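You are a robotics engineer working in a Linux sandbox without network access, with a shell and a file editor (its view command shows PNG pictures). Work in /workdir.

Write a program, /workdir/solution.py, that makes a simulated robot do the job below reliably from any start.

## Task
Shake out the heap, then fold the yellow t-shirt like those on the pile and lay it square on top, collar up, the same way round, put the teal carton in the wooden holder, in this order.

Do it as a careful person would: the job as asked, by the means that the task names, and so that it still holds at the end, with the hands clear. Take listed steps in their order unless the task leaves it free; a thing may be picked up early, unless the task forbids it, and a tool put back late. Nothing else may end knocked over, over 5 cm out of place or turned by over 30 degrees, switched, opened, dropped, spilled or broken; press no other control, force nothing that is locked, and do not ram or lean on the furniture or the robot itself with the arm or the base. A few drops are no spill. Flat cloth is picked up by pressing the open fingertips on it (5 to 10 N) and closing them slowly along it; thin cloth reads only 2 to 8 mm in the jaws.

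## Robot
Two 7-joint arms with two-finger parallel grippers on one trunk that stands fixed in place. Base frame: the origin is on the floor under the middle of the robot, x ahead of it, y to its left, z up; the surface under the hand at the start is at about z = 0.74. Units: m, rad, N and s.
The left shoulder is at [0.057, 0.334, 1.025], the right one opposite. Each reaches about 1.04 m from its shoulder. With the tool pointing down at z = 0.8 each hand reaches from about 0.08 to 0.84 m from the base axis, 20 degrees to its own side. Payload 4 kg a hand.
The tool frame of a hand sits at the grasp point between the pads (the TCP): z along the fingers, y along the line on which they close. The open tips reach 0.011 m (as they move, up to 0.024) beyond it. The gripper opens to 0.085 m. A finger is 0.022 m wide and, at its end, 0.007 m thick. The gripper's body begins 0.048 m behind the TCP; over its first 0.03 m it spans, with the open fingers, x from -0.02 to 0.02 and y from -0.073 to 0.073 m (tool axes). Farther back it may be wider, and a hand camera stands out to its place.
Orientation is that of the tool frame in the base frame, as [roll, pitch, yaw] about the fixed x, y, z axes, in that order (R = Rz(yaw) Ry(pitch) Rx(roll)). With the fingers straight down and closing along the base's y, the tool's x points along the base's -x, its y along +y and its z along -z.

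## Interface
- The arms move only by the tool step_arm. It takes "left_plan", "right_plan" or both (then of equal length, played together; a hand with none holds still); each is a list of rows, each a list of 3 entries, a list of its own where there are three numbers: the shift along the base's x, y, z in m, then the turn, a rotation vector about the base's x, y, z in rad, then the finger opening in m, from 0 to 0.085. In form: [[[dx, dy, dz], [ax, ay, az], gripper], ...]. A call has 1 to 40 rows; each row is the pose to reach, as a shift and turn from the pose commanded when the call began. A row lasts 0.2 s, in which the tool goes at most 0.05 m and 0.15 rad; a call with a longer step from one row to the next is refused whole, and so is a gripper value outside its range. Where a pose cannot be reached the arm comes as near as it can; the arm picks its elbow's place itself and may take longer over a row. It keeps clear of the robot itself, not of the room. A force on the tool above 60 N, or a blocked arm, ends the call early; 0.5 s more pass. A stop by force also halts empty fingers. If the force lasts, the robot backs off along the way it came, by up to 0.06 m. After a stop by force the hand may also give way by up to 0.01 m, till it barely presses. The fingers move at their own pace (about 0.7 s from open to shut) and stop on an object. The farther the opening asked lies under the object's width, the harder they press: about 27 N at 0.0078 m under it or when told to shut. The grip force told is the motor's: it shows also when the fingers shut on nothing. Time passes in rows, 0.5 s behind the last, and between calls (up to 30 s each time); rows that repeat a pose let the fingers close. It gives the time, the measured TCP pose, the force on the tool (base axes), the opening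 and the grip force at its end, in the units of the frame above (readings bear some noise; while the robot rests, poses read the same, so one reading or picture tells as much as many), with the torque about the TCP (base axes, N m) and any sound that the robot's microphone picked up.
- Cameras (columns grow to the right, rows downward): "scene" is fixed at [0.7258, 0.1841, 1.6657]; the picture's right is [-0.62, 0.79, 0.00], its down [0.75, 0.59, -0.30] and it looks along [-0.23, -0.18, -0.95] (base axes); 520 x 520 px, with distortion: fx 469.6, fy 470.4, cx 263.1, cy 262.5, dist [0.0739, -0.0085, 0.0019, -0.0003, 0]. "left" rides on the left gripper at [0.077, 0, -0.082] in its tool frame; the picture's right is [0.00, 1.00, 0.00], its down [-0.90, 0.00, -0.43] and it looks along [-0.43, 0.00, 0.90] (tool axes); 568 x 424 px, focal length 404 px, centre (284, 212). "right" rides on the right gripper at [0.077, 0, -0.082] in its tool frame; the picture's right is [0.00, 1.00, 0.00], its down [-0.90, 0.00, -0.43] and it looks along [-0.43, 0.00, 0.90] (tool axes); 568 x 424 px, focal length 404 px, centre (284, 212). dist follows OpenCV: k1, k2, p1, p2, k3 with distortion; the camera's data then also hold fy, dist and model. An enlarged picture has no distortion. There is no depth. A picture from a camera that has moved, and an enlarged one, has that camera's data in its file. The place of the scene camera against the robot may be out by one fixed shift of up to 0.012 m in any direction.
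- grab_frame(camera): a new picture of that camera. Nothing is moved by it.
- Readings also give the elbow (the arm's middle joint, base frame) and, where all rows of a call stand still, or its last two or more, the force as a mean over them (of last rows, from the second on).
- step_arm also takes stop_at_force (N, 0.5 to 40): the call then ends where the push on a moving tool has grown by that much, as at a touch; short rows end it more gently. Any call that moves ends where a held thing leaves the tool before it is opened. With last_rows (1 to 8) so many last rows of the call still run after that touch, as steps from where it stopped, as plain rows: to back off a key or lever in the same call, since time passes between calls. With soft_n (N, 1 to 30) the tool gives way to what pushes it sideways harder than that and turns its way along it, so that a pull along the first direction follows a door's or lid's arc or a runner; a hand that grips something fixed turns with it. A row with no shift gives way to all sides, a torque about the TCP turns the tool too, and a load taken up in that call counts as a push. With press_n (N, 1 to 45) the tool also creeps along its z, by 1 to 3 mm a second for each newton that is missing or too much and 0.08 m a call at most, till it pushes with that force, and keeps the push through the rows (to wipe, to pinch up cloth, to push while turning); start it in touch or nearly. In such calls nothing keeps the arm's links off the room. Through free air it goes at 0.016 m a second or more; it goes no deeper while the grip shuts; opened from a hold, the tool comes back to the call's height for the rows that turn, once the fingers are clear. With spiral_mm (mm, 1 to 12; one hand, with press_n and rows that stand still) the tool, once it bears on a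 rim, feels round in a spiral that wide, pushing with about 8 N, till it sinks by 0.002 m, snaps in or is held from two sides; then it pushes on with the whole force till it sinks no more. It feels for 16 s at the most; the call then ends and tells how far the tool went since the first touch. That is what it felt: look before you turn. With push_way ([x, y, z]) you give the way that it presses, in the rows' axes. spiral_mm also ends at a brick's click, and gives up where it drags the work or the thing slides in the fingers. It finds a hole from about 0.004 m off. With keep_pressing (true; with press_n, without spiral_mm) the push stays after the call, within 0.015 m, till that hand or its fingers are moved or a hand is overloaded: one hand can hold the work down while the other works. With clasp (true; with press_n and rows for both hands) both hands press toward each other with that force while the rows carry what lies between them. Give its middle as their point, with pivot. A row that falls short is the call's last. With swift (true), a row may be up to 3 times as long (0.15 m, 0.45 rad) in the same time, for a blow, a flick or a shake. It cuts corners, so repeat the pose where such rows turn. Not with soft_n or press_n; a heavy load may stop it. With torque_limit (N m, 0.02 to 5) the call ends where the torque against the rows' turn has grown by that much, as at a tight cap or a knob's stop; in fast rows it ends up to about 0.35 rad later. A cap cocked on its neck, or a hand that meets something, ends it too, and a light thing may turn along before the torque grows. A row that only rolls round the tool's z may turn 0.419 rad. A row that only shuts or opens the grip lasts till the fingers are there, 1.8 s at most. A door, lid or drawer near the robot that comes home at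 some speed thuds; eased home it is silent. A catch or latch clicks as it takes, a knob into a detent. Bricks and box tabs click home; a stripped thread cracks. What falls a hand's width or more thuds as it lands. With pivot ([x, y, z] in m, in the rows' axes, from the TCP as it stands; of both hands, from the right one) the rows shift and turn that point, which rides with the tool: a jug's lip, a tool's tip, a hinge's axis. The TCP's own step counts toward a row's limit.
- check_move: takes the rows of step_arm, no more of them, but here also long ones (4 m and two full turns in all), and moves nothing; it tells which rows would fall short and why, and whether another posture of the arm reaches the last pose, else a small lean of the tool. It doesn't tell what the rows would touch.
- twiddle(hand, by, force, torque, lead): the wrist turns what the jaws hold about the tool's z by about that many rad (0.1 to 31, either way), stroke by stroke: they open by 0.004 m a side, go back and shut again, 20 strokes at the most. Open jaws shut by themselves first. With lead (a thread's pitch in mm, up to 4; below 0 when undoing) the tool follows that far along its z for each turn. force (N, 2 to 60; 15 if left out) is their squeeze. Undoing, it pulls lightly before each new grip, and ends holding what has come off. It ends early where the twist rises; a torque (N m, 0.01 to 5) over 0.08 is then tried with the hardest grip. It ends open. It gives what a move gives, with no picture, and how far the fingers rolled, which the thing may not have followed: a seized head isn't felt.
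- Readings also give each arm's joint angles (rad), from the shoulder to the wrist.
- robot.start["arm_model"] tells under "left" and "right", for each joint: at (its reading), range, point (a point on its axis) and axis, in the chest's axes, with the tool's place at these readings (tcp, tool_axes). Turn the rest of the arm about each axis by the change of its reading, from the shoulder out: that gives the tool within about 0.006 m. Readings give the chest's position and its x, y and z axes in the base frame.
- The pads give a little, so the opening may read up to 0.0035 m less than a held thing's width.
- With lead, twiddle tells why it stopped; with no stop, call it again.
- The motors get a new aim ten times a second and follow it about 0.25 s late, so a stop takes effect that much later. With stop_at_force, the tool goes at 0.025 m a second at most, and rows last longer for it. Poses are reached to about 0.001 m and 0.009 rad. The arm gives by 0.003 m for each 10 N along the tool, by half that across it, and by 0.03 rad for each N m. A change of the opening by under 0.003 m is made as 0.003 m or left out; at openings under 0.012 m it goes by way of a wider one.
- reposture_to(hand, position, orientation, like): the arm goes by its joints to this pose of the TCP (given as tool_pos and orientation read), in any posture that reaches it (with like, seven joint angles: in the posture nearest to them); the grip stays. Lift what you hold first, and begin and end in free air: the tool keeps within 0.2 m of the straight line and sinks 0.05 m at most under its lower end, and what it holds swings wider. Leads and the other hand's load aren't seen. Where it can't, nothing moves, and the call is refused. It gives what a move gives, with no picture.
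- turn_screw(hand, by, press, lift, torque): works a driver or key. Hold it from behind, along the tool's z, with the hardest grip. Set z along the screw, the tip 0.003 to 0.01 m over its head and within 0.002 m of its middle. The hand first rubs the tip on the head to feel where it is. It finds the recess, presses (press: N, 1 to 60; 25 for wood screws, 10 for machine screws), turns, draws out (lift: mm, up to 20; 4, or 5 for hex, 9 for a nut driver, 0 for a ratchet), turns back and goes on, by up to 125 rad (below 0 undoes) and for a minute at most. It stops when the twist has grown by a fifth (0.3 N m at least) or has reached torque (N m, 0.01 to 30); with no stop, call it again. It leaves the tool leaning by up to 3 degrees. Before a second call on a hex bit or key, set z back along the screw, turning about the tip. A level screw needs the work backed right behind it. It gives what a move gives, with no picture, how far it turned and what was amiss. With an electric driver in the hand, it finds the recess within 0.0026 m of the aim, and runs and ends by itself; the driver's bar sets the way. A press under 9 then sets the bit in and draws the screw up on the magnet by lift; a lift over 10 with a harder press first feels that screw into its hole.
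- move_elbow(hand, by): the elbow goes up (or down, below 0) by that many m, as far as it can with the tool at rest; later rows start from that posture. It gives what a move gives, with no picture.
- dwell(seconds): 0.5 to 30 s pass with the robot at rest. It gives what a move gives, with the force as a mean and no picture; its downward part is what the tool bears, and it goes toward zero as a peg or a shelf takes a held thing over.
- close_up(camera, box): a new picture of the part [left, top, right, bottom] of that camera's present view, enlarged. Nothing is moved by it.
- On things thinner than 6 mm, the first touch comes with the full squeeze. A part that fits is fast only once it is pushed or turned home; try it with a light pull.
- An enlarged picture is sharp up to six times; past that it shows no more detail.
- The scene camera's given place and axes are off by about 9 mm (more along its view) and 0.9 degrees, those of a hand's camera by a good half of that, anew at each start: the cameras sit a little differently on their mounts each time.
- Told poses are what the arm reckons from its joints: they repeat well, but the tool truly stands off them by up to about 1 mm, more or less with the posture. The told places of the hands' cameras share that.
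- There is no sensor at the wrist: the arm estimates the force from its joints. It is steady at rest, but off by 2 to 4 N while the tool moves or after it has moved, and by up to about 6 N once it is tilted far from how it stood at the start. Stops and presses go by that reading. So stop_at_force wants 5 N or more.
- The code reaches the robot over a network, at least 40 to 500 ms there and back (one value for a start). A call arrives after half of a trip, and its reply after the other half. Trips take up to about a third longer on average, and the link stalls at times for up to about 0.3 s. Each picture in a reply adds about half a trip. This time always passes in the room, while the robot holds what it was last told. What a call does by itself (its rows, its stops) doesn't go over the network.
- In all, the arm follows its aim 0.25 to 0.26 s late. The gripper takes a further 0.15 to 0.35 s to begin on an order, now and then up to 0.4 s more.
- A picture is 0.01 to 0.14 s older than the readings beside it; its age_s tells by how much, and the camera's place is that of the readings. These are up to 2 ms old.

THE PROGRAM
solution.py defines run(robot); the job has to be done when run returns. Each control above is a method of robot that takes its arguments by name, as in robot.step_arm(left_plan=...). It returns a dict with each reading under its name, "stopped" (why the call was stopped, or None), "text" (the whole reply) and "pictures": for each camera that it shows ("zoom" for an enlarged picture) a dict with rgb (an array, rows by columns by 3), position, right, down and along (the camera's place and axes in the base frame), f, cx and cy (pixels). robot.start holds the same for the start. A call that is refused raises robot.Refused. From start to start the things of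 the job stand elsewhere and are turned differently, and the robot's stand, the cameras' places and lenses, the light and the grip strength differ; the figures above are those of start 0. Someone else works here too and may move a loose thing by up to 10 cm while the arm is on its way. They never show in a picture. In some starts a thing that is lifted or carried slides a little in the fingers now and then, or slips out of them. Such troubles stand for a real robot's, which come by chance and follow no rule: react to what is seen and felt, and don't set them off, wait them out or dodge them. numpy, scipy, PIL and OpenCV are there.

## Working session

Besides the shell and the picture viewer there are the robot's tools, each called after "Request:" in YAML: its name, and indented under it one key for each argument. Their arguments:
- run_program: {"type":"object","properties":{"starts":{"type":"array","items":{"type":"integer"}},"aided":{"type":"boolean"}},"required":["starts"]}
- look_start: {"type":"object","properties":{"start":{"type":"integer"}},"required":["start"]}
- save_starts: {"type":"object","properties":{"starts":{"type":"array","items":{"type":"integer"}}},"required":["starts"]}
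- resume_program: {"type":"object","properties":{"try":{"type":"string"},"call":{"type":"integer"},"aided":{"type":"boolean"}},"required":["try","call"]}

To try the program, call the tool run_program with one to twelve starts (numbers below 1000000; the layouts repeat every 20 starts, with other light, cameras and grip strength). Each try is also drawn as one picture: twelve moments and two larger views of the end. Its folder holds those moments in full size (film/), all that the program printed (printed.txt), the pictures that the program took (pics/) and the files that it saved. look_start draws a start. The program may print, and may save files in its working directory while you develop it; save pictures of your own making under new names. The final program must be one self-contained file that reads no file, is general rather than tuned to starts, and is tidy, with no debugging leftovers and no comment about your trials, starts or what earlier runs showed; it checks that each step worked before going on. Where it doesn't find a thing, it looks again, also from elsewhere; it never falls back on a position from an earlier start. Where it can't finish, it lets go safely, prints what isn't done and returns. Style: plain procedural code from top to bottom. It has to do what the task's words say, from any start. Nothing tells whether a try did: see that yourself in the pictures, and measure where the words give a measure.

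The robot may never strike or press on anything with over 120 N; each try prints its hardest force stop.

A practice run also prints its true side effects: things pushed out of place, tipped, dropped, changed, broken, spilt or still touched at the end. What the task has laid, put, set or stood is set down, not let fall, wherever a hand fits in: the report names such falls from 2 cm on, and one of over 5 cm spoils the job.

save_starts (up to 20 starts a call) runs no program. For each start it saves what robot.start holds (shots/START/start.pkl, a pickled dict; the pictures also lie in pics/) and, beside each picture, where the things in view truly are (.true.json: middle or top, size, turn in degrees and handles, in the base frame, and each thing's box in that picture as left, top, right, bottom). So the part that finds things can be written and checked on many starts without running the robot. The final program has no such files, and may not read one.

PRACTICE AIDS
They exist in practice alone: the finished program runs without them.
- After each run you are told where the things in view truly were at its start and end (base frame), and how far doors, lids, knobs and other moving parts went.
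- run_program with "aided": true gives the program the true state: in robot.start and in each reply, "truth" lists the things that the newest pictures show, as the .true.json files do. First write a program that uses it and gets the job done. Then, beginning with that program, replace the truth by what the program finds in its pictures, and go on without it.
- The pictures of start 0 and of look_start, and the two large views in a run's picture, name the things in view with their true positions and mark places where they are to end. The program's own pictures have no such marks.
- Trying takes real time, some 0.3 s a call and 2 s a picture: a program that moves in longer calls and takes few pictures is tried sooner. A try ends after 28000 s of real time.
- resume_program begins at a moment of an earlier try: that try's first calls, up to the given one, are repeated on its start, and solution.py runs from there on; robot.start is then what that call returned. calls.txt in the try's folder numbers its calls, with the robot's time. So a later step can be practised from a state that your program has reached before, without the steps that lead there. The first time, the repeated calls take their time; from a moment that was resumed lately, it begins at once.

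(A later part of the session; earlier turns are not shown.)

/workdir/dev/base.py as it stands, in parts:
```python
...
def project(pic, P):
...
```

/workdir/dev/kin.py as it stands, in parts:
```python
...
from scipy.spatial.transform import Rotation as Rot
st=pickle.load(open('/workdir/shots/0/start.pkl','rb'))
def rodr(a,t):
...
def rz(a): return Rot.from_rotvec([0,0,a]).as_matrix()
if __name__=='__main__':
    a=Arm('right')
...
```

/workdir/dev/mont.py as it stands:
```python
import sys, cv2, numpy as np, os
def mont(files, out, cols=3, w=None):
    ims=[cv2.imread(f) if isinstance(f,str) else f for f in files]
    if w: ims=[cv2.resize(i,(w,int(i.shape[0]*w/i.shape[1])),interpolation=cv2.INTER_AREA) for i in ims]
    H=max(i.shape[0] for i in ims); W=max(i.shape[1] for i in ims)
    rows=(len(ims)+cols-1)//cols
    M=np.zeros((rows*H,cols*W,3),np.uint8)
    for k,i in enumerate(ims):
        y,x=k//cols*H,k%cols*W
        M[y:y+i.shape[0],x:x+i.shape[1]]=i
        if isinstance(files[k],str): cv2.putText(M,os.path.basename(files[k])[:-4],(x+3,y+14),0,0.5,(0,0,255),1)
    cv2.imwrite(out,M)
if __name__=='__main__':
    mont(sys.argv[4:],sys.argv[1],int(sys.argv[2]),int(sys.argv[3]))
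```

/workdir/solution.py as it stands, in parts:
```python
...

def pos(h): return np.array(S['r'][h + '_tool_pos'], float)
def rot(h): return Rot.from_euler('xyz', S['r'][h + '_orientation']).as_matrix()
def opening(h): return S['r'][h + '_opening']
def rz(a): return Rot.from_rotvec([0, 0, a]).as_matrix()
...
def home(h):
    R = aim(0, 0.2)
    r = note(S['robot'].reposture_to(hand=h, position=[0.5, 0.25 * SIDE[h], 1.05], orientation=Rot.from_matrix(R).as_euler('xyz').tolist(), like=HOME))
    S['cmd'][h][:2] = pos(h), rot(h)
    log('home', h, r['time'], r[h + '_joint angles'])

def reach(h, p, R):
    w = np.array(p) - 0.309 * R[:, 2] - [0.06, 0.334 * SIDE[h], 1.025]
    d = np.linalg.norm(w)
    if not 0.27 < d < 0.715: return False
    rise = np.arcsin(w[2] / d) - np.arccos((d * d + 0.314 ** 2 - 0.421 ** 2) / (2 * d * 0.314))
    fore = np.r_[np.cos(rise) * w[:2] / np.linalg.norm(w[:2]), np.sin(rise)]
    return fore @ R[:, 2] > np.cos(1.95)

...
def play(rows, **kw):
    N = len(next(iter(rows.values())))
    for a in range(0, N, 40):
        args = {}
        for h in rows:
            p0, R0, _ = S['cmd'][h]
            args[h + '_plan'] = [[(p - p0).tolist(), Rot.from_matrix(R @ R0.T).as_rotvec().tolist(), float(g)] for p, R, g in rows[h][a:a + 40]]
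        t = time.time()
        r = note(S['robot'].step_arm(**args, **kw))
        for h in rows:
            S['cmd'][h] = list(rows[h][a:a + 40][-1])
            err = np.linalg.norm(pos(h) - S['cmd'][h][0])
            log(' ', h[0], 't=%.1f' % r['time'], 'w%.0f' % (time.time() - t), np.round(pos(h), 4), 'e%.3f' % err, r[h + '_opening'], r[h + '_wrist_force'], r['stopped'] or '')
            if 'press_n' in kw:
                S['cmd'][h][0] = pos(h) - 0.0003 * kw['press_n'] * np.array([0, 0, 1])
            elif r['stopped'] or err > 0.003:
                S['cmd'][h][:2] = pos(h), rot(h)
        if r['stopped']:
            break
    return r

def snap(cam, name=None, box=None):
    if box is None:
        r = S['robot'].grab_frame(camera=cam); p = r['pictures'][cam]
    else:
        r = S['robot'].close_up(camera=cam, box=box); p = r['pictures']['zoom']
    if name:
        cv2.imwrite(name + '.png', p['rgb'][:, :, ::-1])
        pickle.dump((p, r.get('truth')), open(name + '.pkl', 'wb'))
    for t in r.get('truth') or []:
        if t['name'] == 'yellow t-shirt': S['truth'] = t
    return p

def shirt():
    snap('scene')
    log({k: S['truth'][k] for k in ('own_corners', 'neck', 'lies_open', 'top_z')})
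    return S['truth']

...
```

View /workdir/view/m.jpg

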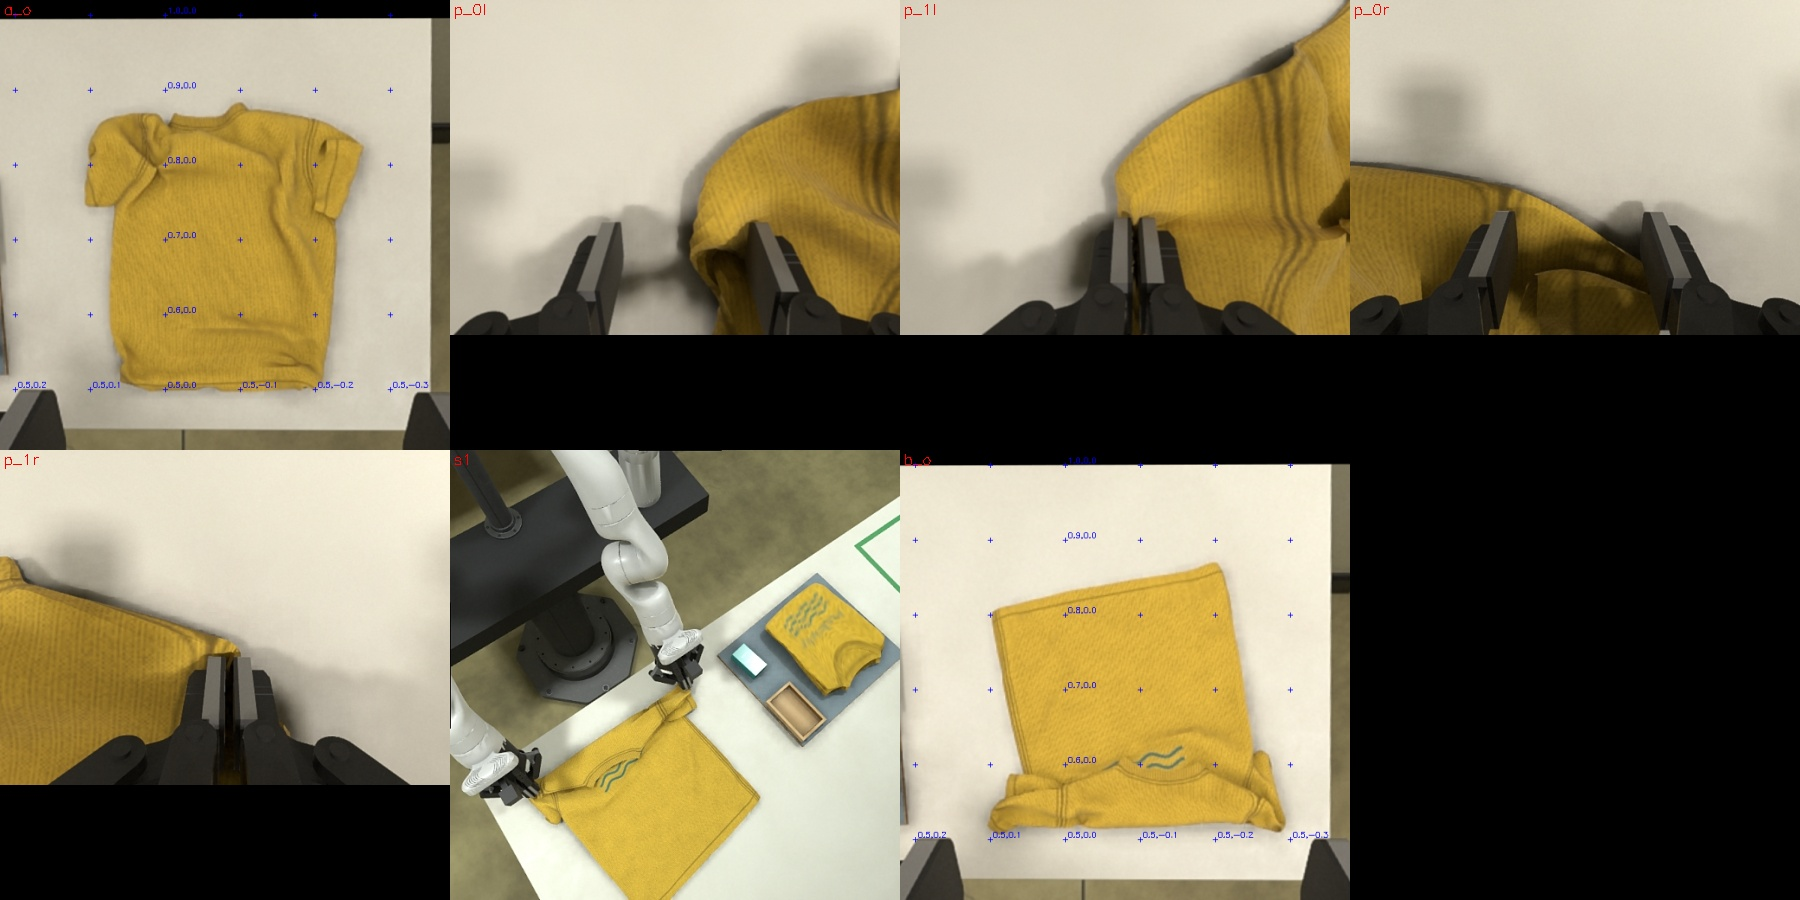

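```bash
cd /workdir; cat > dev/col.py <<'EOF'
import pickle,json,numpy as np,cv2,sys
sys.path.insert(0,'dev')
import os; os.chdir('/tmp')
from base import project
from mont import mont
os.chdir('/workdir')
def hsv(c): 
    return np.round(cv2.cvtColor(np.float32(c)[None,None]/255,cv2.COLOR_RGB2HSV)[0,0],2)
for s in range(20):
    st=pickle.load(open(f'shots/{s}/start.pkl','rb'))
    for cam in ('left',):
        p=st['pictures'][cam]; T={t['name']:t for t in json.load(open(f'shots/{s}/pics/000_{cam}.true.json'))['things']}
        def at(P):
            u,v=project(p,np.array(P,float)); u,v=int(u),int(v)
            if not(3<u<564 and 3<v<420): return np.array([1,1,1.])
            return np.median(p['rgb'][v-2:v+3,u-2:u+3].reshape(-1,3),0)
        tb=at([0.49,0.15,0.74]); wb=tb.mean()/tb
        c=np.array(T['teal carton']['centre']); h=np.array(T['wooden holder']['top']) if 'wooden holder' in T else c
        print(s,tb,'shirt',hsv(at([0.62,0.08,0.83])*wb),'carton',hsv(at(c+[-0.028,0,0.014])*wb),'hold',hsv(at(h+[-0.02,0,0])*wb),'board',hsv(at((c+h)/2-[0.01,0,0.008])*wb),'floor',hsv(at([0.4,0.3,0.74])*wb))
EOF
python3 dev/col.py
```

```text
0 [141. 139. 125.] shirt [42.88  0.56  0.44] carton [183.2    0.66   0.47] hold [33.51  0.4   0.53] board [212.64   0.23   0.44] floor [49.89  0.26  0.33]
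1 [200. 198. 182.] shirt [38.56  0.8   0.31] carton [182.83   0.64   0.61] hold [35.5   0.44  0.63] board [211.25   0.22   0.54] floor [48.12  0.35  0.24]
2 [161. 164. 146.] shirt [39.52  0.76  0.34] carton [183.24   0.68   0.51] hold [33.94  0.4   0.6 ] board [211.17   0.23   0.49] floor [2.4907e+02 1.1000e-01 0.0000e+00]
3 [144. 142. 122.] shirt [2.3531e+02 1.5000e-01 0.0000e+00] carton [183.54   0.71   0.45] hold [34.03  0.4   0.54] board [212.09   0.23   0.43] floor [2.3531e+02 1.5000e-01 0.0000e+00]
4 [168. 169. 163.] shirt [57.48  0.14  0.07] carton [183.43   0.62   0.61] hold [33.97  0.39  0.68] board [212.59   0.23   0.57] floor [2.4969e+02 4.0000e-02 0.0000e+00]
5 [143. 141. 133.] shirt [43.3   0.69  0.41] carton [183.01   0.65   0.48] hold [33.49  0.4   0.52] board [211.42   0.24   0.45] floor [50.27  0.24  0.36]
6 [121. 120. 110.] shirt [43.65  0.66  0.55] carton [183.85   0.67   0.38] hold [32.56  0.4   0.5 ] board [212.44   0.24   0.4 ] floor [2.35e+02 9.00e-02 0.00e+00]
7 [136. 136. 128.] shirt [43.94  0.68  0.53] carton [183.77   0.69   0.49] hold [34.37  0.37  0.63] board [215.34   0.25   0.56] floor [52.71  0.21  0.44]
8 [172. 173. 157.] shirt [57.55  0.14  0.14] carton [183.83   0.65   0.67] hold [35.61  0.45  0.65] board [211.57   0.23   0.63] floor [52.63  0.22  0.52]
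9 [152. 144. 127.] shirt [41.61  0.67  0.43] carton [183.4    0.63   0.51] hold [32.75  0.46  0.53] board [212.76   0.22   0.49] floor [2.2307e+02 1.6000e-01 0.0000e+00]
10 [119. 111.  97.] shirt [41.77  0.58  0.39] carton [184.79   0.67   0.48] hold [32.12  0.38  0.59] board [213.78   0.25   0.48] floor [47.66  0.22  0.39]
11 [150. 141. 127.] shirt [44.15  0.26  0.06] carton [182.6    0.68   0.5 ] hold [34.43  0.42  0.55] board [211.03   0.22   0.46] floor [50.02  0.26  0.36]
12 [231. 230. 228.] shirt [42.26  0.61  0.61] carton [181.96   0.63   0.67] hold [35.76  0.39  0.77] board [210.73   0.22   0.61] floor [2.2022e+02 1.0000e-02 0.0000e+00]
13 [184. 178. 161.] shirt [42.61  0.52  0.25] carton [183.41   0.55   0.54] hold [35.33  0.44  0.59] board [211.73   0.22   0.54] floor [2.2585e+02 1.2000e-01 0.0000e+00]
14 [214. 219. 210.] shirt [45.16  0.66  0.77] carton [182.28   0.61   0.64] hold [34.62  0.42  0.69] board [210.87   0.22   0.58] floor [2.7269e+02 4.0000e-02 0.0000e+00]
15 [210. 200. 182.] shirt [41.77  0.74  0.35] carton [181.63   0.59   0.52] hold [35.9   0.39  0.71] board [2.1024e+02 2.1000e-01 5.6000e-01] floor [48.46  0.25  0.47]
16 [142. 138. 129.] shirt [39.97  0.86  0.23] carton [182.8    0.66   0.45] hold [33.97  0.4   0.55] board [210.86   0.22   0.43] floor [2.2275e+02 9.0000e-02 0.0000e+00]
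17 [168. 171. 160.] shirt [7.376e+01 1.700e-01 7.000e-02] carton [182.15   0.65   0.56] hold [34.23  0.4   0.64] board [209.41   0.22   0.51] floor [2.5558e+02 6.0000e-02 0.0000e+00]
18 [140. 134. 117.] shirt [39.09  0.84  0.25] carton [185.48   0.65   0.51] hold [34.28  0.38  0.61] board [215.65   0.24   0.48] floor [48.09  0.22  0.39]
19 [159. 154. 140.] shirt [42.75  0.71  0.32] carton [185.35   0.64   0.34] hold [33.24  0.38  0.65] board [191.91   0.49   0.65] floor [48.9   0.2   0.55]
```

```bash
cd /workdir; cat > dev/a_core.py <<'EOF'
"""Shake out a t-shirt, fold it, lay it on its pile, then put the carton in its holder."""
import cv2
import numpy as np
from scipy import ndimage, optimize
from scipy.spatial.transform import Rotation
import pickle, time  #DBG
_log = open('log.txt', 'w')  #DBG
def log(*a): print(*a, file=_log, flush=True)  #DBG

TABLE = 0.74
UP = np.array([0.0, 0.0, 1.0])
HANDS = ("left", "right")
SIDE = {"left": 1, "right": -1}
SHOULDER = {hand: np.array([0.06, 0.334 * SIDE[hand], 1.025]) for hand in HANDS}
UPPER_ARM, FOREARM, WRIST_TO_TCP = 0.421, 0.314, 0.309
ELBOW_UP = [0.24, 0.2, 0.05, 1.64, 0.03, 1.11, -0.21]
OPEN = 0.085
CLOTH_IN_JAWS = 0.0009

# The top view: rows run toward the robot, columns to its right.
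PIXEL = 0.002
VIEW_X, VIEW_Y = (0.40, 1.10), (-0.50, 0.70)

bot = {}


class Failed(Exception):
    """A step cannot be finished."""


# ---------------------------------------------------------------- geometry

def unit(v):
    return np.asarray(v, float) / max(np.linalg.norm(v), 1e-9)


def heading(angle):
    return np.array([np.cos(angle), np.sin(angle)])


def bearing(v):
    return np.arctan2(v[1], v[0])


def wrap(angle, period=2 * np.pi):
    return (angle + period / 2) % period - period / 2


def left_of(v):
    return np.array([-v[1], v[0]])


def at(xy, height):
    return np.array([xy[0], xy[1], TABLE + height])


def turn(vector):
    return Rotation.from_rotvec(vector).as_matrix()


def aim(yaw, tilt=0.0, toward=None):
    """Tool axes: fingers down, camera on the side of yaw, then the tips swung toward a bearing."""
    toward = yaw if toward is None else toward
    swing = turn(tilt * np.array([np.sin(toward), -np.cos(toward), 0.0]))
    return swing @ turn(yaw * UP) @ np.diag([1.0, -1.0, -1.0])


def outward(hand, point):
    return bearing(point[:2] - SHOULDER[hand][:2])


def arm_joints(hand, point, axes):
    """Elbow and wrist for a tool pose with the elbow up, or None where the arm does not reach."""
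    wrist = point - WRIST_TO_TCP * axes[:, 2]
    span = wrist - SHOULDER[hand]
    length = np.linalg.norm(span)
    if not 0.27 < length < 0.715:
        return None
    rise = np.arcsin(span[2] / length) + np.arccos(
        (length ** 2 + UPPER_ARM ** 2 - FOREARM ** 2) / (2 * length * UPPER_ARM))
    elbow = SHOULDER[hand] + UPPER_ARM * np.append(np.cos(rise) * unit(span[:2]), np.sin(rise))
    return (elbow, wrist) if unit(wrist - elbow) @ axes[:, 2] > np.cos(1.9) else None


def reaching(hand, point, yaw, least=0.0):
    """Tool axes with the least tilt away from the shoulder that lets the hand reach the point."""
    for tilt in np.arange(least, 1.55, 0.05):
        axes = aim(yaw, tilt, outward(hand, point))
        if arm_joints(hand, point, axes):
            break
    return axes


def arm_balls(hand, point, axes):
    """Centres and radii of balls that cover the hand, its camera and the arm."""
    joints = arm_joints(hand, point, axes)
    if joints is None:
        return None
    elbow, wrist = joints
    on_tool = np.array([[0, 0, 0, 0.025], [0, 0.04, -0.06, 0.03], [0, -0.04, -0.06, 0.03], [0.077, 0, -0.1, 0.035],
                        [0, 0, -0.12, 0.045], [0.05, 0, -0.17, 0.05], [0, 0, -0.21, 0.05], [0, 0, -0.26, 0.055]])
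    links = np.vstack([np.linspace(wrist, elbow, 6), np.linspace(elbow, SHOULDER[hand], 6)])
    return np.vstack([point + on_tool[:, :3] @ axes.T, links]), np.append(on_tool[:, 3], np.full(12, 0.06))


def arm_gap(poses):
    """Least distance between the two arms at these poses; below zero where they meet or do not reach."""
    balls = [arm_balls(hand, *poses[hand][:2]) for hand in poses]
    if any(b is None for b in balls):
        return -1.0
    if len(balls) == 1:
        return 1.0
    (a, ra), (b, rb) = balls
    return (np.linalg.norm(a[:, None] - b[None], axis=2) - ra[:, None] - rb[None]).min()


# ---------------------------------------------------------------- moving

def place(hand):
    return np.array(bot["reading"][hand + "_tool_pos"], float)


def attitude(hand):
    return Rotation.from_euler("xyz", bot["reading"][hand + "_orientation"]).as_matrix()


def jaws(hand):
    return bot["reading"][hand + "_opening"]


def holds_cloth(hand):
    return bot["goal"][hand][2] < 0.002 and jaws(hand) > CLOTH_IN_JAWS


def move(paths, pace=0.045, rest=0, **options):
    """Take each hand through its (point, axes, opening) stations, in step; None keeps a value.

    Returns why the move was stopped, or None.
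    """
    paths = {hand: path if isinstance(path, list) else [path] for hand, path in paths.items()}
    swift = pace > 0.05
    rows = {hand: [bot["goal"][hand]] for hand in paths}
    for station in range(max(map(len, paths.values()))):
        legs = {}
        for hand, path in paths.items():
            start = rows[hand][-1]
            end = [s if e is None else e for s, e in zip(start, path[min(station, len(path) - 1)])]
            legs[hand] = start, end[0] - start[0], Rotation.from_matrix(end[1] @ start[1].T).as_rotvec(), end[2]
        count = max(max(np.linalg.norm(shift) / pace, np.linalg.norm(spin) / (0.28 if swift else 0.14), 1)
                    for _, shift, spin, _ in legs.values())
        for share in np.linspace(0, 1, int(np.ceil(count)) + 1)[1:]:
            for hand, (start, shift, spin, opening) in legs.items():
                rows[hand].append((start[0] + share * shift, turn(share * spin) @ start[1], opening))
    rows = {hand: row[1:] + row[-1:] * (rest + swift) for hand, row in rows.items()}
    if swift:
        options["swift"] = True
    for first in range(0, max(map(len, rows.values())), 40):
        plans = {}
        for hand in rows:
            point, axes, _ = bot["goal"][hand]
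            plans[hand + "_plan"] = [[(p - point).tolist(), Rotation.from_matrix(a @ axes.T).as_rotvec().tolist(), float(o)]
                                     for p, a, o in rows[hand][first:first + 40]]
        _t = time.time()  #DBG
        bot["reading"] = bot["robot"].step_arm(**plans, **options)
        stopped = bot["reading"]["stopped"]
        for hand in rows:
            point, axes, opening = rows[hand][first:first + 40][-1]
            log(' ', hand[0], 't=%.1f' % bot['reading']['time'], 'w%.0f' % (time.time() - _t), np.round(place(hand), 3), 'e%.3f' % np.linalg.norm(place(hand) - point), 'r%.2f' % Rotation.from_matrix(attitude(hand) @ axes.T).magnitude(), jaws(hand), bot['reading'][hand + '_wrist_force'], np.round(bot['reading'][hand + '_joint angles'], 1).tolist(), (stopped or '')[:90])  #DBG
            if "press_n" in options:
                point = place(hand) - 0.0003 * options["press_n"] * UP
            elif stopped or np.linalg.norm(place(hand) - point) > 0.003:
                point, axes = place(hand), attitude(hand)
            bot["goal"][hand] = point, axes, opening
        if stopped:
            return stopped
    return None


def shift(hands, by, opening=None, **options):
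    return move({hand: (bot["goal"][hand][0] + by, None, opening) for hand in hands}, **options)


def rest_pose(hand):
    return np.array([0.45, 0.33 * SIDE[hand], 1.05]), aim(0, 0.2), OPEN


def settle_posture(hand):
    """Bring an empty hand to its rest pose with the elbow up and the last joint in mid range."""
    point, axes, _ = rest_pose(hand)
    bot["reading"] = bot["robot"].reposture_to(hand=hand, position=point.tolist(), like=ELBOW_UP,
                                               orientation=Rotation.from_matrix(axes).as_euler("xyz").tolist())
    log('posture', hand, bot['reading']['time'], bot['reading'][hand + '_joint angles'])  #DBG
    bot["goal"][hand] = place(hand), attitude(hand), bot["goal"][hand][2]


def begin(robot):
    bot.update(robot=robot, reading=robot.start)
    bot["goal"] = {hand: (place(hand), attitude(hand), min(jaws(hand), OPEN)) for hand in HANDS}
    bot["goal"] = {h: (p, a, o if o > 0.02 else 0.0) for h, (p, a, o) in bot["goal"].items()}  #DBG


# ---------------------------------------------------------------- seeing

def picture(camera, box=None):
    if box is None:
        reply = bot["robot"].grab_frame(camera=camera)
    else:
        reply = bot["robot"].close_up(camera=camera, box=box)
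    bot['truth'] = {t['name']: t for t in (reply.get('truth') or [])[::-1]} or bot.get('truth', {})  #DBG
    return reply["pictures"][camera if box is None else "zoom"]


def project(shot, points):
    offset = points - shot["position"]
    depth = np.maximum(offset @ shot["along"], 1e-3)
    return (shot["cx"] + shot["f"] * (offset @ shot["right"]) / depth,
            shot["cy"] + shot["f"] * (offset @ shot["down"]) / depth)


def to_table(pixels):
    """Top view pixels (column, row) as places (x, y)."""
    return np.array([VIEW_X[1], VIEW_Y[1]]) - PIXEL * np.asarray(pixels, float)[..., ::-1]


def to_view(places):
    return ((np.array([VIEW_X[1], VIEW_Y[1]]) - np.asarray(places)) / PIXEL)[..., ::-1]


def view_grid():
    rows, columns = np.mgrid[:round(np.ptp(VIEW_X) / PIXEL), :round(np.ptp(VIEW_Y) / PIXEL)]
    return to_table(np.dstack([columns, rows]))


GRID = view_grid()


def top_view(shot, height=0.003):
    """The picture as seen from straight above, true at this height, with the table made neutral grey."""
    u, v = project(shot, np.dstack([GRID, np.full(GRID.shape[:2], TABLE + height)]))
    view = cv2.remap(shot["rgb"].astype(np.float32), u.astype(np.float32), v.astype(np.float32), cv2.INTER_LINEAR)
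    colours = shot["rgb"][::4, ::4].reshape(-1, 3).astype(np.float32)
    pale = colours[np.ptp(colours, axis=1) < 0.25 * colours.max(axis=1)]
    bright = pale[pale[:, 1] >= np.percentile(pale[:, 1], 60)] if len(pale) else colours
    return view / np.maximum(np.median(bright, axis=0), 1).astype(np.float32)


def hsv(view):
    return cv2.split(cv2.cvtColor(cv2.GaussianBlur(view, (0, 0), 0.7), cv2.COLOR_RGB2HSV))


def yellow(view):
    hue, saturation, value = hsv(view)
    return (hue > 35) & (hue < 60) & (saturation > 0.48) & (value > 0.08)


def disc(radius):
    size = 2 * max(round(radius / PIXEL), 1) + 1
    return cv2.getStructuringElement(cv2.MORPH_ELLIPSE, (size, size))


def blobs(mask, least_area):
    """The filled connected parts of a mask, the largest first."""
    labels, count = ndimage.label(cv2.morphologyEx(mask.astype(np.uint8), cv2.MORPH_OPEN, disc(0.002)))
    sizes = np.bincount(labels.ravel())[1:] * PIXEL ** 2
    return [ndimage.binary_fill_holes(labels == k + 1) for k in np.argsort(-sizes) if sizes[k] >= least_area]


def area(mask):
    return mask.sum() * PIXEL ** 2


def outline(mask):
    contours, _ = cv2.findContours(mask.astype(np.uint8), cv2.RETR_EXTERNAL, cv2.CHAIN_APPROX_NONE)
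    return to_table(max(contours, key=len)[:, 0])


def sample(image, places):
    pixels = to_view(places)
    return ndimage.map_coordinates(image.astype(np.float32), [pixels[..., 1], pixels[..., 0]], order=1)

def dump(name, shot, view=None, marks=(), **extra):  #DBG
    bot['n'] = bot.get('n', 0) + 1  #DBG
    name = '%02d_%s' % (bot['n'], name)  #DBG
    pickle.dump(dict(shot=shot, truth=bot.get('truth'), **extra), open(name + '.pkl', 'wb'))  #DBG
    if view is None:  #DBG
        cv2.imwrite(name + '.png', shot['rgb'][:, :, ::-1]); return  #DBG
    im = np.clip(view[:, :, ::-1] * 215, 0, 255).astype(np.uint8).copy()  #DBG
    for m in marks:  #DBG
        q = np.round(to_view(np.atleast_2d(m)[:, :2])).astype(np.int32)  #DBG
        cv2.circle(im, tuple(map(int, q[0])), 3, (0, 0, 255), 1)  #DBG
        cv2.polylines(im, [q], False, (255, 0, 0), 1)  #DBG
    cv2.imwrite(name + '.png', im[30:340, 220:560] if not extra.get('pile') else im[70:340, 10:280])  #DBG
    t = bot.get('truth', {}).get('yellow t-shirt')  #DBG
    log('DUMP', name, {k: t[k] for k in ('own_corners', 'neck', 'lies_open', 'top_z')} if t else '')  #DBG
EOF
cat > dev/b_cloth.py <<'EOF'


# ---------------------------------------------------------------- handling cloth

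LAY_X, LAY_Y = 0.505, -0.08


def fingertips(axes, opening):
    """From the TCP to the lowest edge of the fingertips."""
    return axes @ [-0.011 * np.clip(8 * axes[2, 0], -1, 1), 0, 0.024 - 0.013 * (opening / OPEN) ** 2]


def pinch_poses(hand, spot, across, opening):
    """Reachable (cost, point, axes, yaw) to pinch a spot, the best first; the jaws should close along across."""
    poses = []
    radial = outward(hand, spot)
    for twist in np.arange(-1.5, 1.51, 0.15):
        yaw = radial + wrap(bearing(across) + np.pi / 2 + twist - radial, np.pi)
        for tilt in np.arange(0, 1.01, 0.1):
            axes = aim(yaw, tilt)
            point = at(spot, 0) - fingertips(axes, opening)
            if arm_joints(hand, point, axes) and arm_joints(hand, point + 0.08 * UP, axes):
                poses.append((twist ** 2 + 0.6 * tilt ** 2, point, axes, yaw))
    return sorted(poses, key=lambda pose: pose[0])


def plan_pinch(spots, opening=0.05):
    """(cost, {hand: (point, axes, yaw)}) for {hand: (spot, across)} with the arms clear of each other."""
    choices = {hand: pinch_poses(hand, *spots[hand], opening) for hand in spots}
    combos = [(0.0, {})]
    for hand, poses in choices.items():
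        combos = [(cost + pose[0], {**chosen, hand: pose[1:]}) for cost, chosen in combos for pose in poses[:60]]
    for cost, chosen in sorted(combos, key=lambda combo: combo[0])[:1500:1 if len(spots) == 1 else 3]:
        if arm_gap(chosen) > 0.025:
            return cost, chosen
    return np.inf, None


def approach(poses, opening, height=0.08):
    """Bring the hands over their poses, and the idle hand out of the way."""
    goals = {hand: (poses[hand][0] + height * UP, poses[hand][1], opening) if hand in poses else rest_pose(hand)
             for hand in HANDS}
    now = {hand: bot["goal"][hand] for hand in HANDS}
    if max(np.linalg.norm(goals[hand][0] - now[hand][0]) for hand in poses) > 0.2:
        aside = {hand: goals[hand][0] + [0, 0.06 * SIDE[hand], 0.06] for hand in poses}
        goals = {hand: [(aside[hand], reaching(hand, aside[hand], poses[hand][2]), opening), goals[hand]]
                 if hand in poses else goals[hand] for hand in HANDS}
    move(goals, pace=0.09)


def pinch(poses, opening=0.05):
    """Press the open fingertips on the cloth and close them; tells whether every hand has cloth."""
    approach(poses, opening)
    move({hand: (pose[0] + 0.003 * UP, None, None) for hand, pose in poses.items()}, pace=0.03)
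    move({hand: [(None, None, opening), (None, None, 0.0)] for hand in poses}, press_n=7, push_way=[0, 0, -1])
    return all(holds_cloth(hand) for hand in poses)


def let_go(hands, away, opening=0.04):
    """Open the jaws and leave upward, a little the given way."""
    move({hand: (None, None, opening) for hand in hands})
    shift(hands, np.append(away, 0.08))


def carry(points, yaws, least=0.0):
    """Stations of the holding hands for lists of points."""
    return {hand: [(p, reaching(hand, p, yaws[hand], least), None) for p in points[hand]] for hand in points}


def shake(hands):
    """Jerk the hanging shirt up and down, to and fro."""
    jerks = [np.array([0.05, 0, -0.09]), np.array([0.05, 0, -0.09]), np.zeros(3), np.zeros(3)] * 3
    return move({hand: [(bot["goal"][hand][0] + jerk, None, None) for jerk in jerks] for hand in hands}, pace=0.14)


def trail_out(hand, yaw):
    """Let the shirt hang from one hand, shake it, and lay it out lengthwise."""
    yaws = {hand: yaw}
    start, end = np.array([0.87, LAY_Y - 0.15 * -SIDE[hand]]), np.array([0.50, LAY_Y + 0.15 * -SIDE[hand]])
    here = place(hand)[:2]
    rise = [at(here, 0.12), at(0.7 * here + 0.3 * start, 0.32), at(start - [0.07, 0], 0.6)]
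    move(carry({hand: rise}, yaws))
    shake([hand])
    dump('hang', picture('scene'))  #DBG
    path = [at(start + share * (end - start), 0.5 - share * 0.46) for share in np.linspace(0, 1, 5)]
    move(carry({hand: path}, yaws))
    let_go([hand], 0.04 * unit(end - start))


def hold_line(x, height, width):
    return {hand: at([x, LAY_Y + SIDE[hand] * width / 2], height) for hand in HANDS}


def spread_out(yaws):
    """Lift the shirt by two points, pull it taut, shake it, and lay it out toward the robot."""
    line = (place("left") - place("right"))[:2]
    middle, width = (place("left") + place("right"))[:2] / 2, np.linalg.norm(line)
    swing = wrap(np.pi / 2 - bearing(line))
    stations = {hand: [] for hand in HANDS}
    for share, height in ((0, 0.12), (0.25, 0.24), (0.5, 0.34), (0.75, 0.44), (1, 0.52)):
        centre = middle + share * (np.array([0.74, LAY_Y]) - middle)
        for hand in HANDS:
            point = at(centre + SIDE[hand] * 0.47 * width * heading(bearing(line) + share * swing), height)
            yaw = np.clip(yaws[hand] + share * swing, -2.0, 2.0)
            stations[hand].append((point, reaching(hand, point, yaw), None))
    yaws = {hand: np.clip(yaws[hand] + swing, -2.0, 2.0) for hand in HANDS}
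    log('gaps', [round(arm_gap({h: stations[h][k] for h in HANDS}), 3) for k in range(5)])  #DBG
    move(stations)
    extra = (0.54 - width) / 2
    move({hand: (bot["goal"][hand][0] + [0, SIDE[hand] * extra, 0], None, None) for hand in HANDS},
         pace=0.003, stop_at_force=5)
    width = place("left")[1] - place("right")[1] - 0.012
    log('WIDTH', width)  #DBG
    move(carry({hand: [point] for hand, point in hold_line(0.78, 0.54, width).items()}, yaws))
    shake(HANDS)
    dump('hang', picture('scene'))  #DBG
    path = [hold_line(0.91 + share * (LAY_X - 0.91), 0.42 - share * 0.385, width) for share in np.linspace(0, 1, 5)]
    move(carry({hand: [line[hand] for line in path] for hand in HANDS}, yaws), pace=0.04)
    let_go(HANDS, [-0.04, 0])


def look_at_table():
    """Top view and mask of the loose shirt."""
    move({"left": rest_pose("left"), "right": (np.array([0.53, LAY_Y, 1.3]), aim(0, 0.55), OPEN)}, pace=0.09)
    shot = picture("right")
    view = top_view(shot)
    found = blobs(yellow(view) & (GRID[..., 1] < 0.27), 0.005)
    bot['shot'] = shot  #DBG
    return view, found[0]


def corners(mask):
    """The corners of the shirt's hull in order, each as (place, way out, share of cloth around it)."""
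    hull = cv2.convexHull(outline(mask).astype(np.float32))
    found = []
    cloth = GRID[mask]
    for point in cv2.approxPolyDP(hull, 0.014, True)[:, 0]:
        near = cloth[np.linalg.norm(cloth - point, axis=1) < 0.05]
        found.append((point.astype(float), unit(point - near.mean(axis=0)), len(near) * PIXEL ** 2 / (np.pi * 0.05 ** 2)))
    return found


def grip_at(corner, inset=0.014):
    return corner[0] - inset * corner[1], corner[1]
EOF
cat > dev/e7.py <<'EOF'

def run(robot):
    begin(robot)
    for hand in HANDS:
        settle_posture(hand)
    last = None
    for it in range(5):
        view, mask = look_at_table()
        cs = corners(mask)
        length = max(np.linalg.norm(a[0] - b[0]) for a in cs for b in cs)
        zoom = picture('right', [120, 40, 448, 286])
        options = []
        if length < 0.38:
            for c in cs:
                for hand in HANDS:
                    cost, poses = plan_pinch({hand: grip_at(c)})
                    options.append((0.2 * cost + 10 * c[2] - (10 * c[0][0] if it else 0), poses, [c]))
        else:
            for a, b in zip(cs, cs[1:] + cs[:1]):
                d = np.linalg.norm(a[0] - b[0])
                if 0.18 < d < 0.44:
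                    for p, q in ((a, b), (b, a)):
                        if abs(wrap(bearing(p[0] - q[0]) - np.pi / 2)) < 1.9:
                            cost, poses = plan_pinch({'left': grip_at(p), 'right': grip_at(q)})
                            options.append((0.2 * cost + 8 * (a[2] + b[2]) + 5 * abs(d - 0.3) + (2 if max(a[0][0], b[0][0]) < 0.58 else 0), poses, [p, q]))
        if not options: break
        cost, poses, used = min(options, key=lambda o: o[0])
        dump('look', bot['shot'], view, [np.array([c[0], c[0] + 0.03 * c[1]]) for c in used] + [c[0] for c in cs], zoom=zoom)
        log('IT', it, 'area %.3f length %.3f' % (area(mask), length), cost)
        if it == 4 or poses is None: break
        if not pinch(poses):
            log('MISSED')
            let_go(list(poses), [0, 0]); continue
        if len(poses) == 1:
            hand, = poses
            trail_out(hand, poses[hand][2])
        else:
            spread_out({h: poses[h][2] for h in poses})
EOF
cat dev/a_core.py dev/b_cloth.py dev/e7.py > solution.py; cat > dev/fake.py <<'EOF'
"""kinematics-free stand-in to catch plain errors: poses are reached exactly, pictures are stored ones"""
import pickle, sys, os, numpy as np, time
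from scipy.spatial.transform import Rotation as Rot
class Fake:
    class Refused(Exception): pass
    def __init__(s, shots):
        s.start = pickle.load(open('/workdir/shots/0/start.pkl', 'rb')); s.r = dict(s.start); s.shots = shots; s.k = 0
    def reposture_to(s, hand, position, orientation, like=None):
        s.r[hand + '_tool_pos'] = position; s.r[hand + '_orientation'] = orientation; return dict(s.r)
    def step_arm(s, left_plan=None, right_plan=None, swift=False, **k):
        for h, pl in (('left', left_plan), ('right', right_plan)):
            if pl is None: continue
            assert 1 <= len(pl) <= 40
            p, R = np.zeros(3), Rot.identity()
            for d, a, g in pl:
                assert np.linalg.norm(d - p) <= (0.15 if swift else 0.05) + 1e-9, (d, p)
                assert (Rot.from_rotvec(a) * R.inv()).magnitude() <= (0.45 if swift else 0.15)
                assert 0 <= g <= 0.085
                p, R = np.array(d), Rot.from_rotvec(a)
            if 'stop_at_force' in k: p = p * 0.1; s.r['stopped'] = 'touch'
            else: s.r['stopped'] = None
            s.r[h + '_tool_pos'] = (s.r[h + '_tool_pos'] + p).tolist()
            s.r[h + '_orientation'] = (R * Rot.from_euler('xyz', s.r[h + '_orientation'])).as_euler('xyz').tolist()
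            s.r[h + '_opening'] = max(g, 0.003)
        s.r['time'] += 0.2 * len(left_plan or right_plan) + 0.5
        return dict(s.r)
    def dwell(s, seconds): return dict(s.r)
    def grab_frame(s, camera):
        if camera == 'scene': return dict(s.r, pictures=s.start['pictures'])
        s.k += 1
        return dict(s.r, pictures={camera: s.shots[min(s.k - 1, len(s.shots) - 1)]})
    def close_up(s, camera, box): return dict(s.r, pictures={'zoom': s.shots[min(max(s.k - 1, 0), len(s.shots) - 1)]})
def load(f):
    d = pickle.load(open(f, 'rb'))
    return d['shot'] if isinstance(d, dict) else d[0]
if __name__ == '__main__':
    shots = [load(f) for f in sys.argv[1:]]
    os.makedirs('/tmp/fake', exist_ok=True); os.chdir('/tmp/fake'); sys.path.insert(0, '/workdir')
    import solution
    t = time.time(); solution.run(Fake(shots)); print('ok', time.time() - t)
EOF
python3 dev/fake.py runs/002_start0/hr2.pkl runs/007_start15/b.pkl runs/008_start15/b.pkl runs/008_start15/a.pkl; grep -v "^  [lr]" /tmp/fake/log.txt
```

```text
ok 1.2437660694122314
posture left 0.0 [-0.651, 0.438, -1.168, 1.461, 0.401, 1.504, 2.634]
posture right 0.0 [-0.405, 0.571, -1.061, 1.503, 0.503, 1.363, 2.449]
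DUMP 01_look 
IT 0 area 0.027 length 0.256 1.9038804425659217
DUMP 03_look 
IT 1 area 0.053 length 0.408 5.999907061342213
gaps [np.float64(0.069), np.float64(0.114), np.float64(0.14), np.float64(0.167), np.float64(0.178)]
WIDTH 0.3090083332966661
DUMP 05_look 
IT 2 area 0.105 length 0.477 4.21919611442911
gaps [np.float64(-0.042), np.float64(0.043), np.float64(0.08), np.float64(0.133), np.float64(0.141)]
WIDTH 0.2658399341909609
DUMP 07_look 
IT 3 area 0.111 length 0.450 5.329965825557133
gaps [np.float64(-0.002), np.float64(0.049), np.float64(0.066), np.float64(0.101), np.float64(0.115)]
WIDTH 0.2393396103545764
DUMP 09_look 
IT 4 area 0.111 length 0.450 5.329965825557133
```

```bash
cd /workdir; python3 - <<'EOF'
s=open('dev/a_core.py').read()
s=s.replace('''# ---------------------------------------------------------------- moving
''','''def clear_axes(points, yaws):
    """Tool axes for hands at these points, tilted as little as reach and the gap between the arms allow."""
    combos = [(0.0, {})]
    for hand, point in points.items():
        options = []
        for veer in (0.0, 0.5, 1.0):
            toward = outward(hand, point) - SIDE[hand] * veer
            tilts = [t for t in np.arange(0, 1.5, 0.1) if arm_joints(hand, point, aim(yaws[hand], t, toward))]
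            options += [(t + 0.1 * veer, aim(yaws[hand], t, toward)) for t in tilts[:7:2]]
        options = options or [(9.0, reaching(hand, point, yaws[hand]))]
        combos = [(cost + more, {**chosen, hand: (point, axes)}) for cost, chosen in combos for more, axes in options]
    widest = None
    for _, chosen in sorted(combos, key=lambda combo: combo[0]):
        gap = arm_gap(chosen)
        if widest is None or gap > widest[0]:
            widest = gap, chosen
        if gap > 0.035:
            break
    return {hand: pose[1] for hand, pose in widest[1].items()}


# ---------------------------------------------------------------- moving
''')
open('dev/a_core.py','w').write(s)
s=open('dev/b_cloth.py').read()
s=s.replace('''        for hand in HANDS:
            point = at(centre + SIDE[hand] * 0.47 * width * heading(bearing(line) + share * swing), height)
            yaw = np.clip(yaws[hand] + share * swing, -2.0, 2.0)
            stations[hand].append((point, reaching(hand, point, yaw), None))
''','''        half = 0.47 * width * heading(bearing(line) + share * swing)
        points = {hand: at(centre + SIDE[hand] * half, height) for hand in HANDS}
        axes = clear_axes(points, {hand: np.clip(yaws[hand] + share * swing, -2.0, 2.0) for hand in HANDS})
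        for hand in HANDS:
            stations[hand].append((points[hand], axes[hand], None))
''')
s=s.replace("[round(arm_gap({h: stations[h][k] for h in HANDS}), 3) for k","[round(float(arm_gap({h: stations[h][k] for h in HANDS})), 3) for k")
open('dev/b_cloth.py','w').write(s)
EOF
cat dev/a_core.py dev/b_cloth.py dev/e7.py > solution.py; python3 dev/fake.py runs/002_start0/hr2.pkl runs/007_start15/b.pkl runs/008_start15/b.pkl runs/008_start15/a.pkl; grep gaps /tmp/fake/log.txt
```

```text
ok 1.2339718341827393
gaps [0.067, 0.113, 0.14, 0.169, 0.178]
gaps [0.041, 0.043, 0.08, 0.133, 0.141]
gaps [0.052, 0.049, 0.066, 0.101, 0.117]
```

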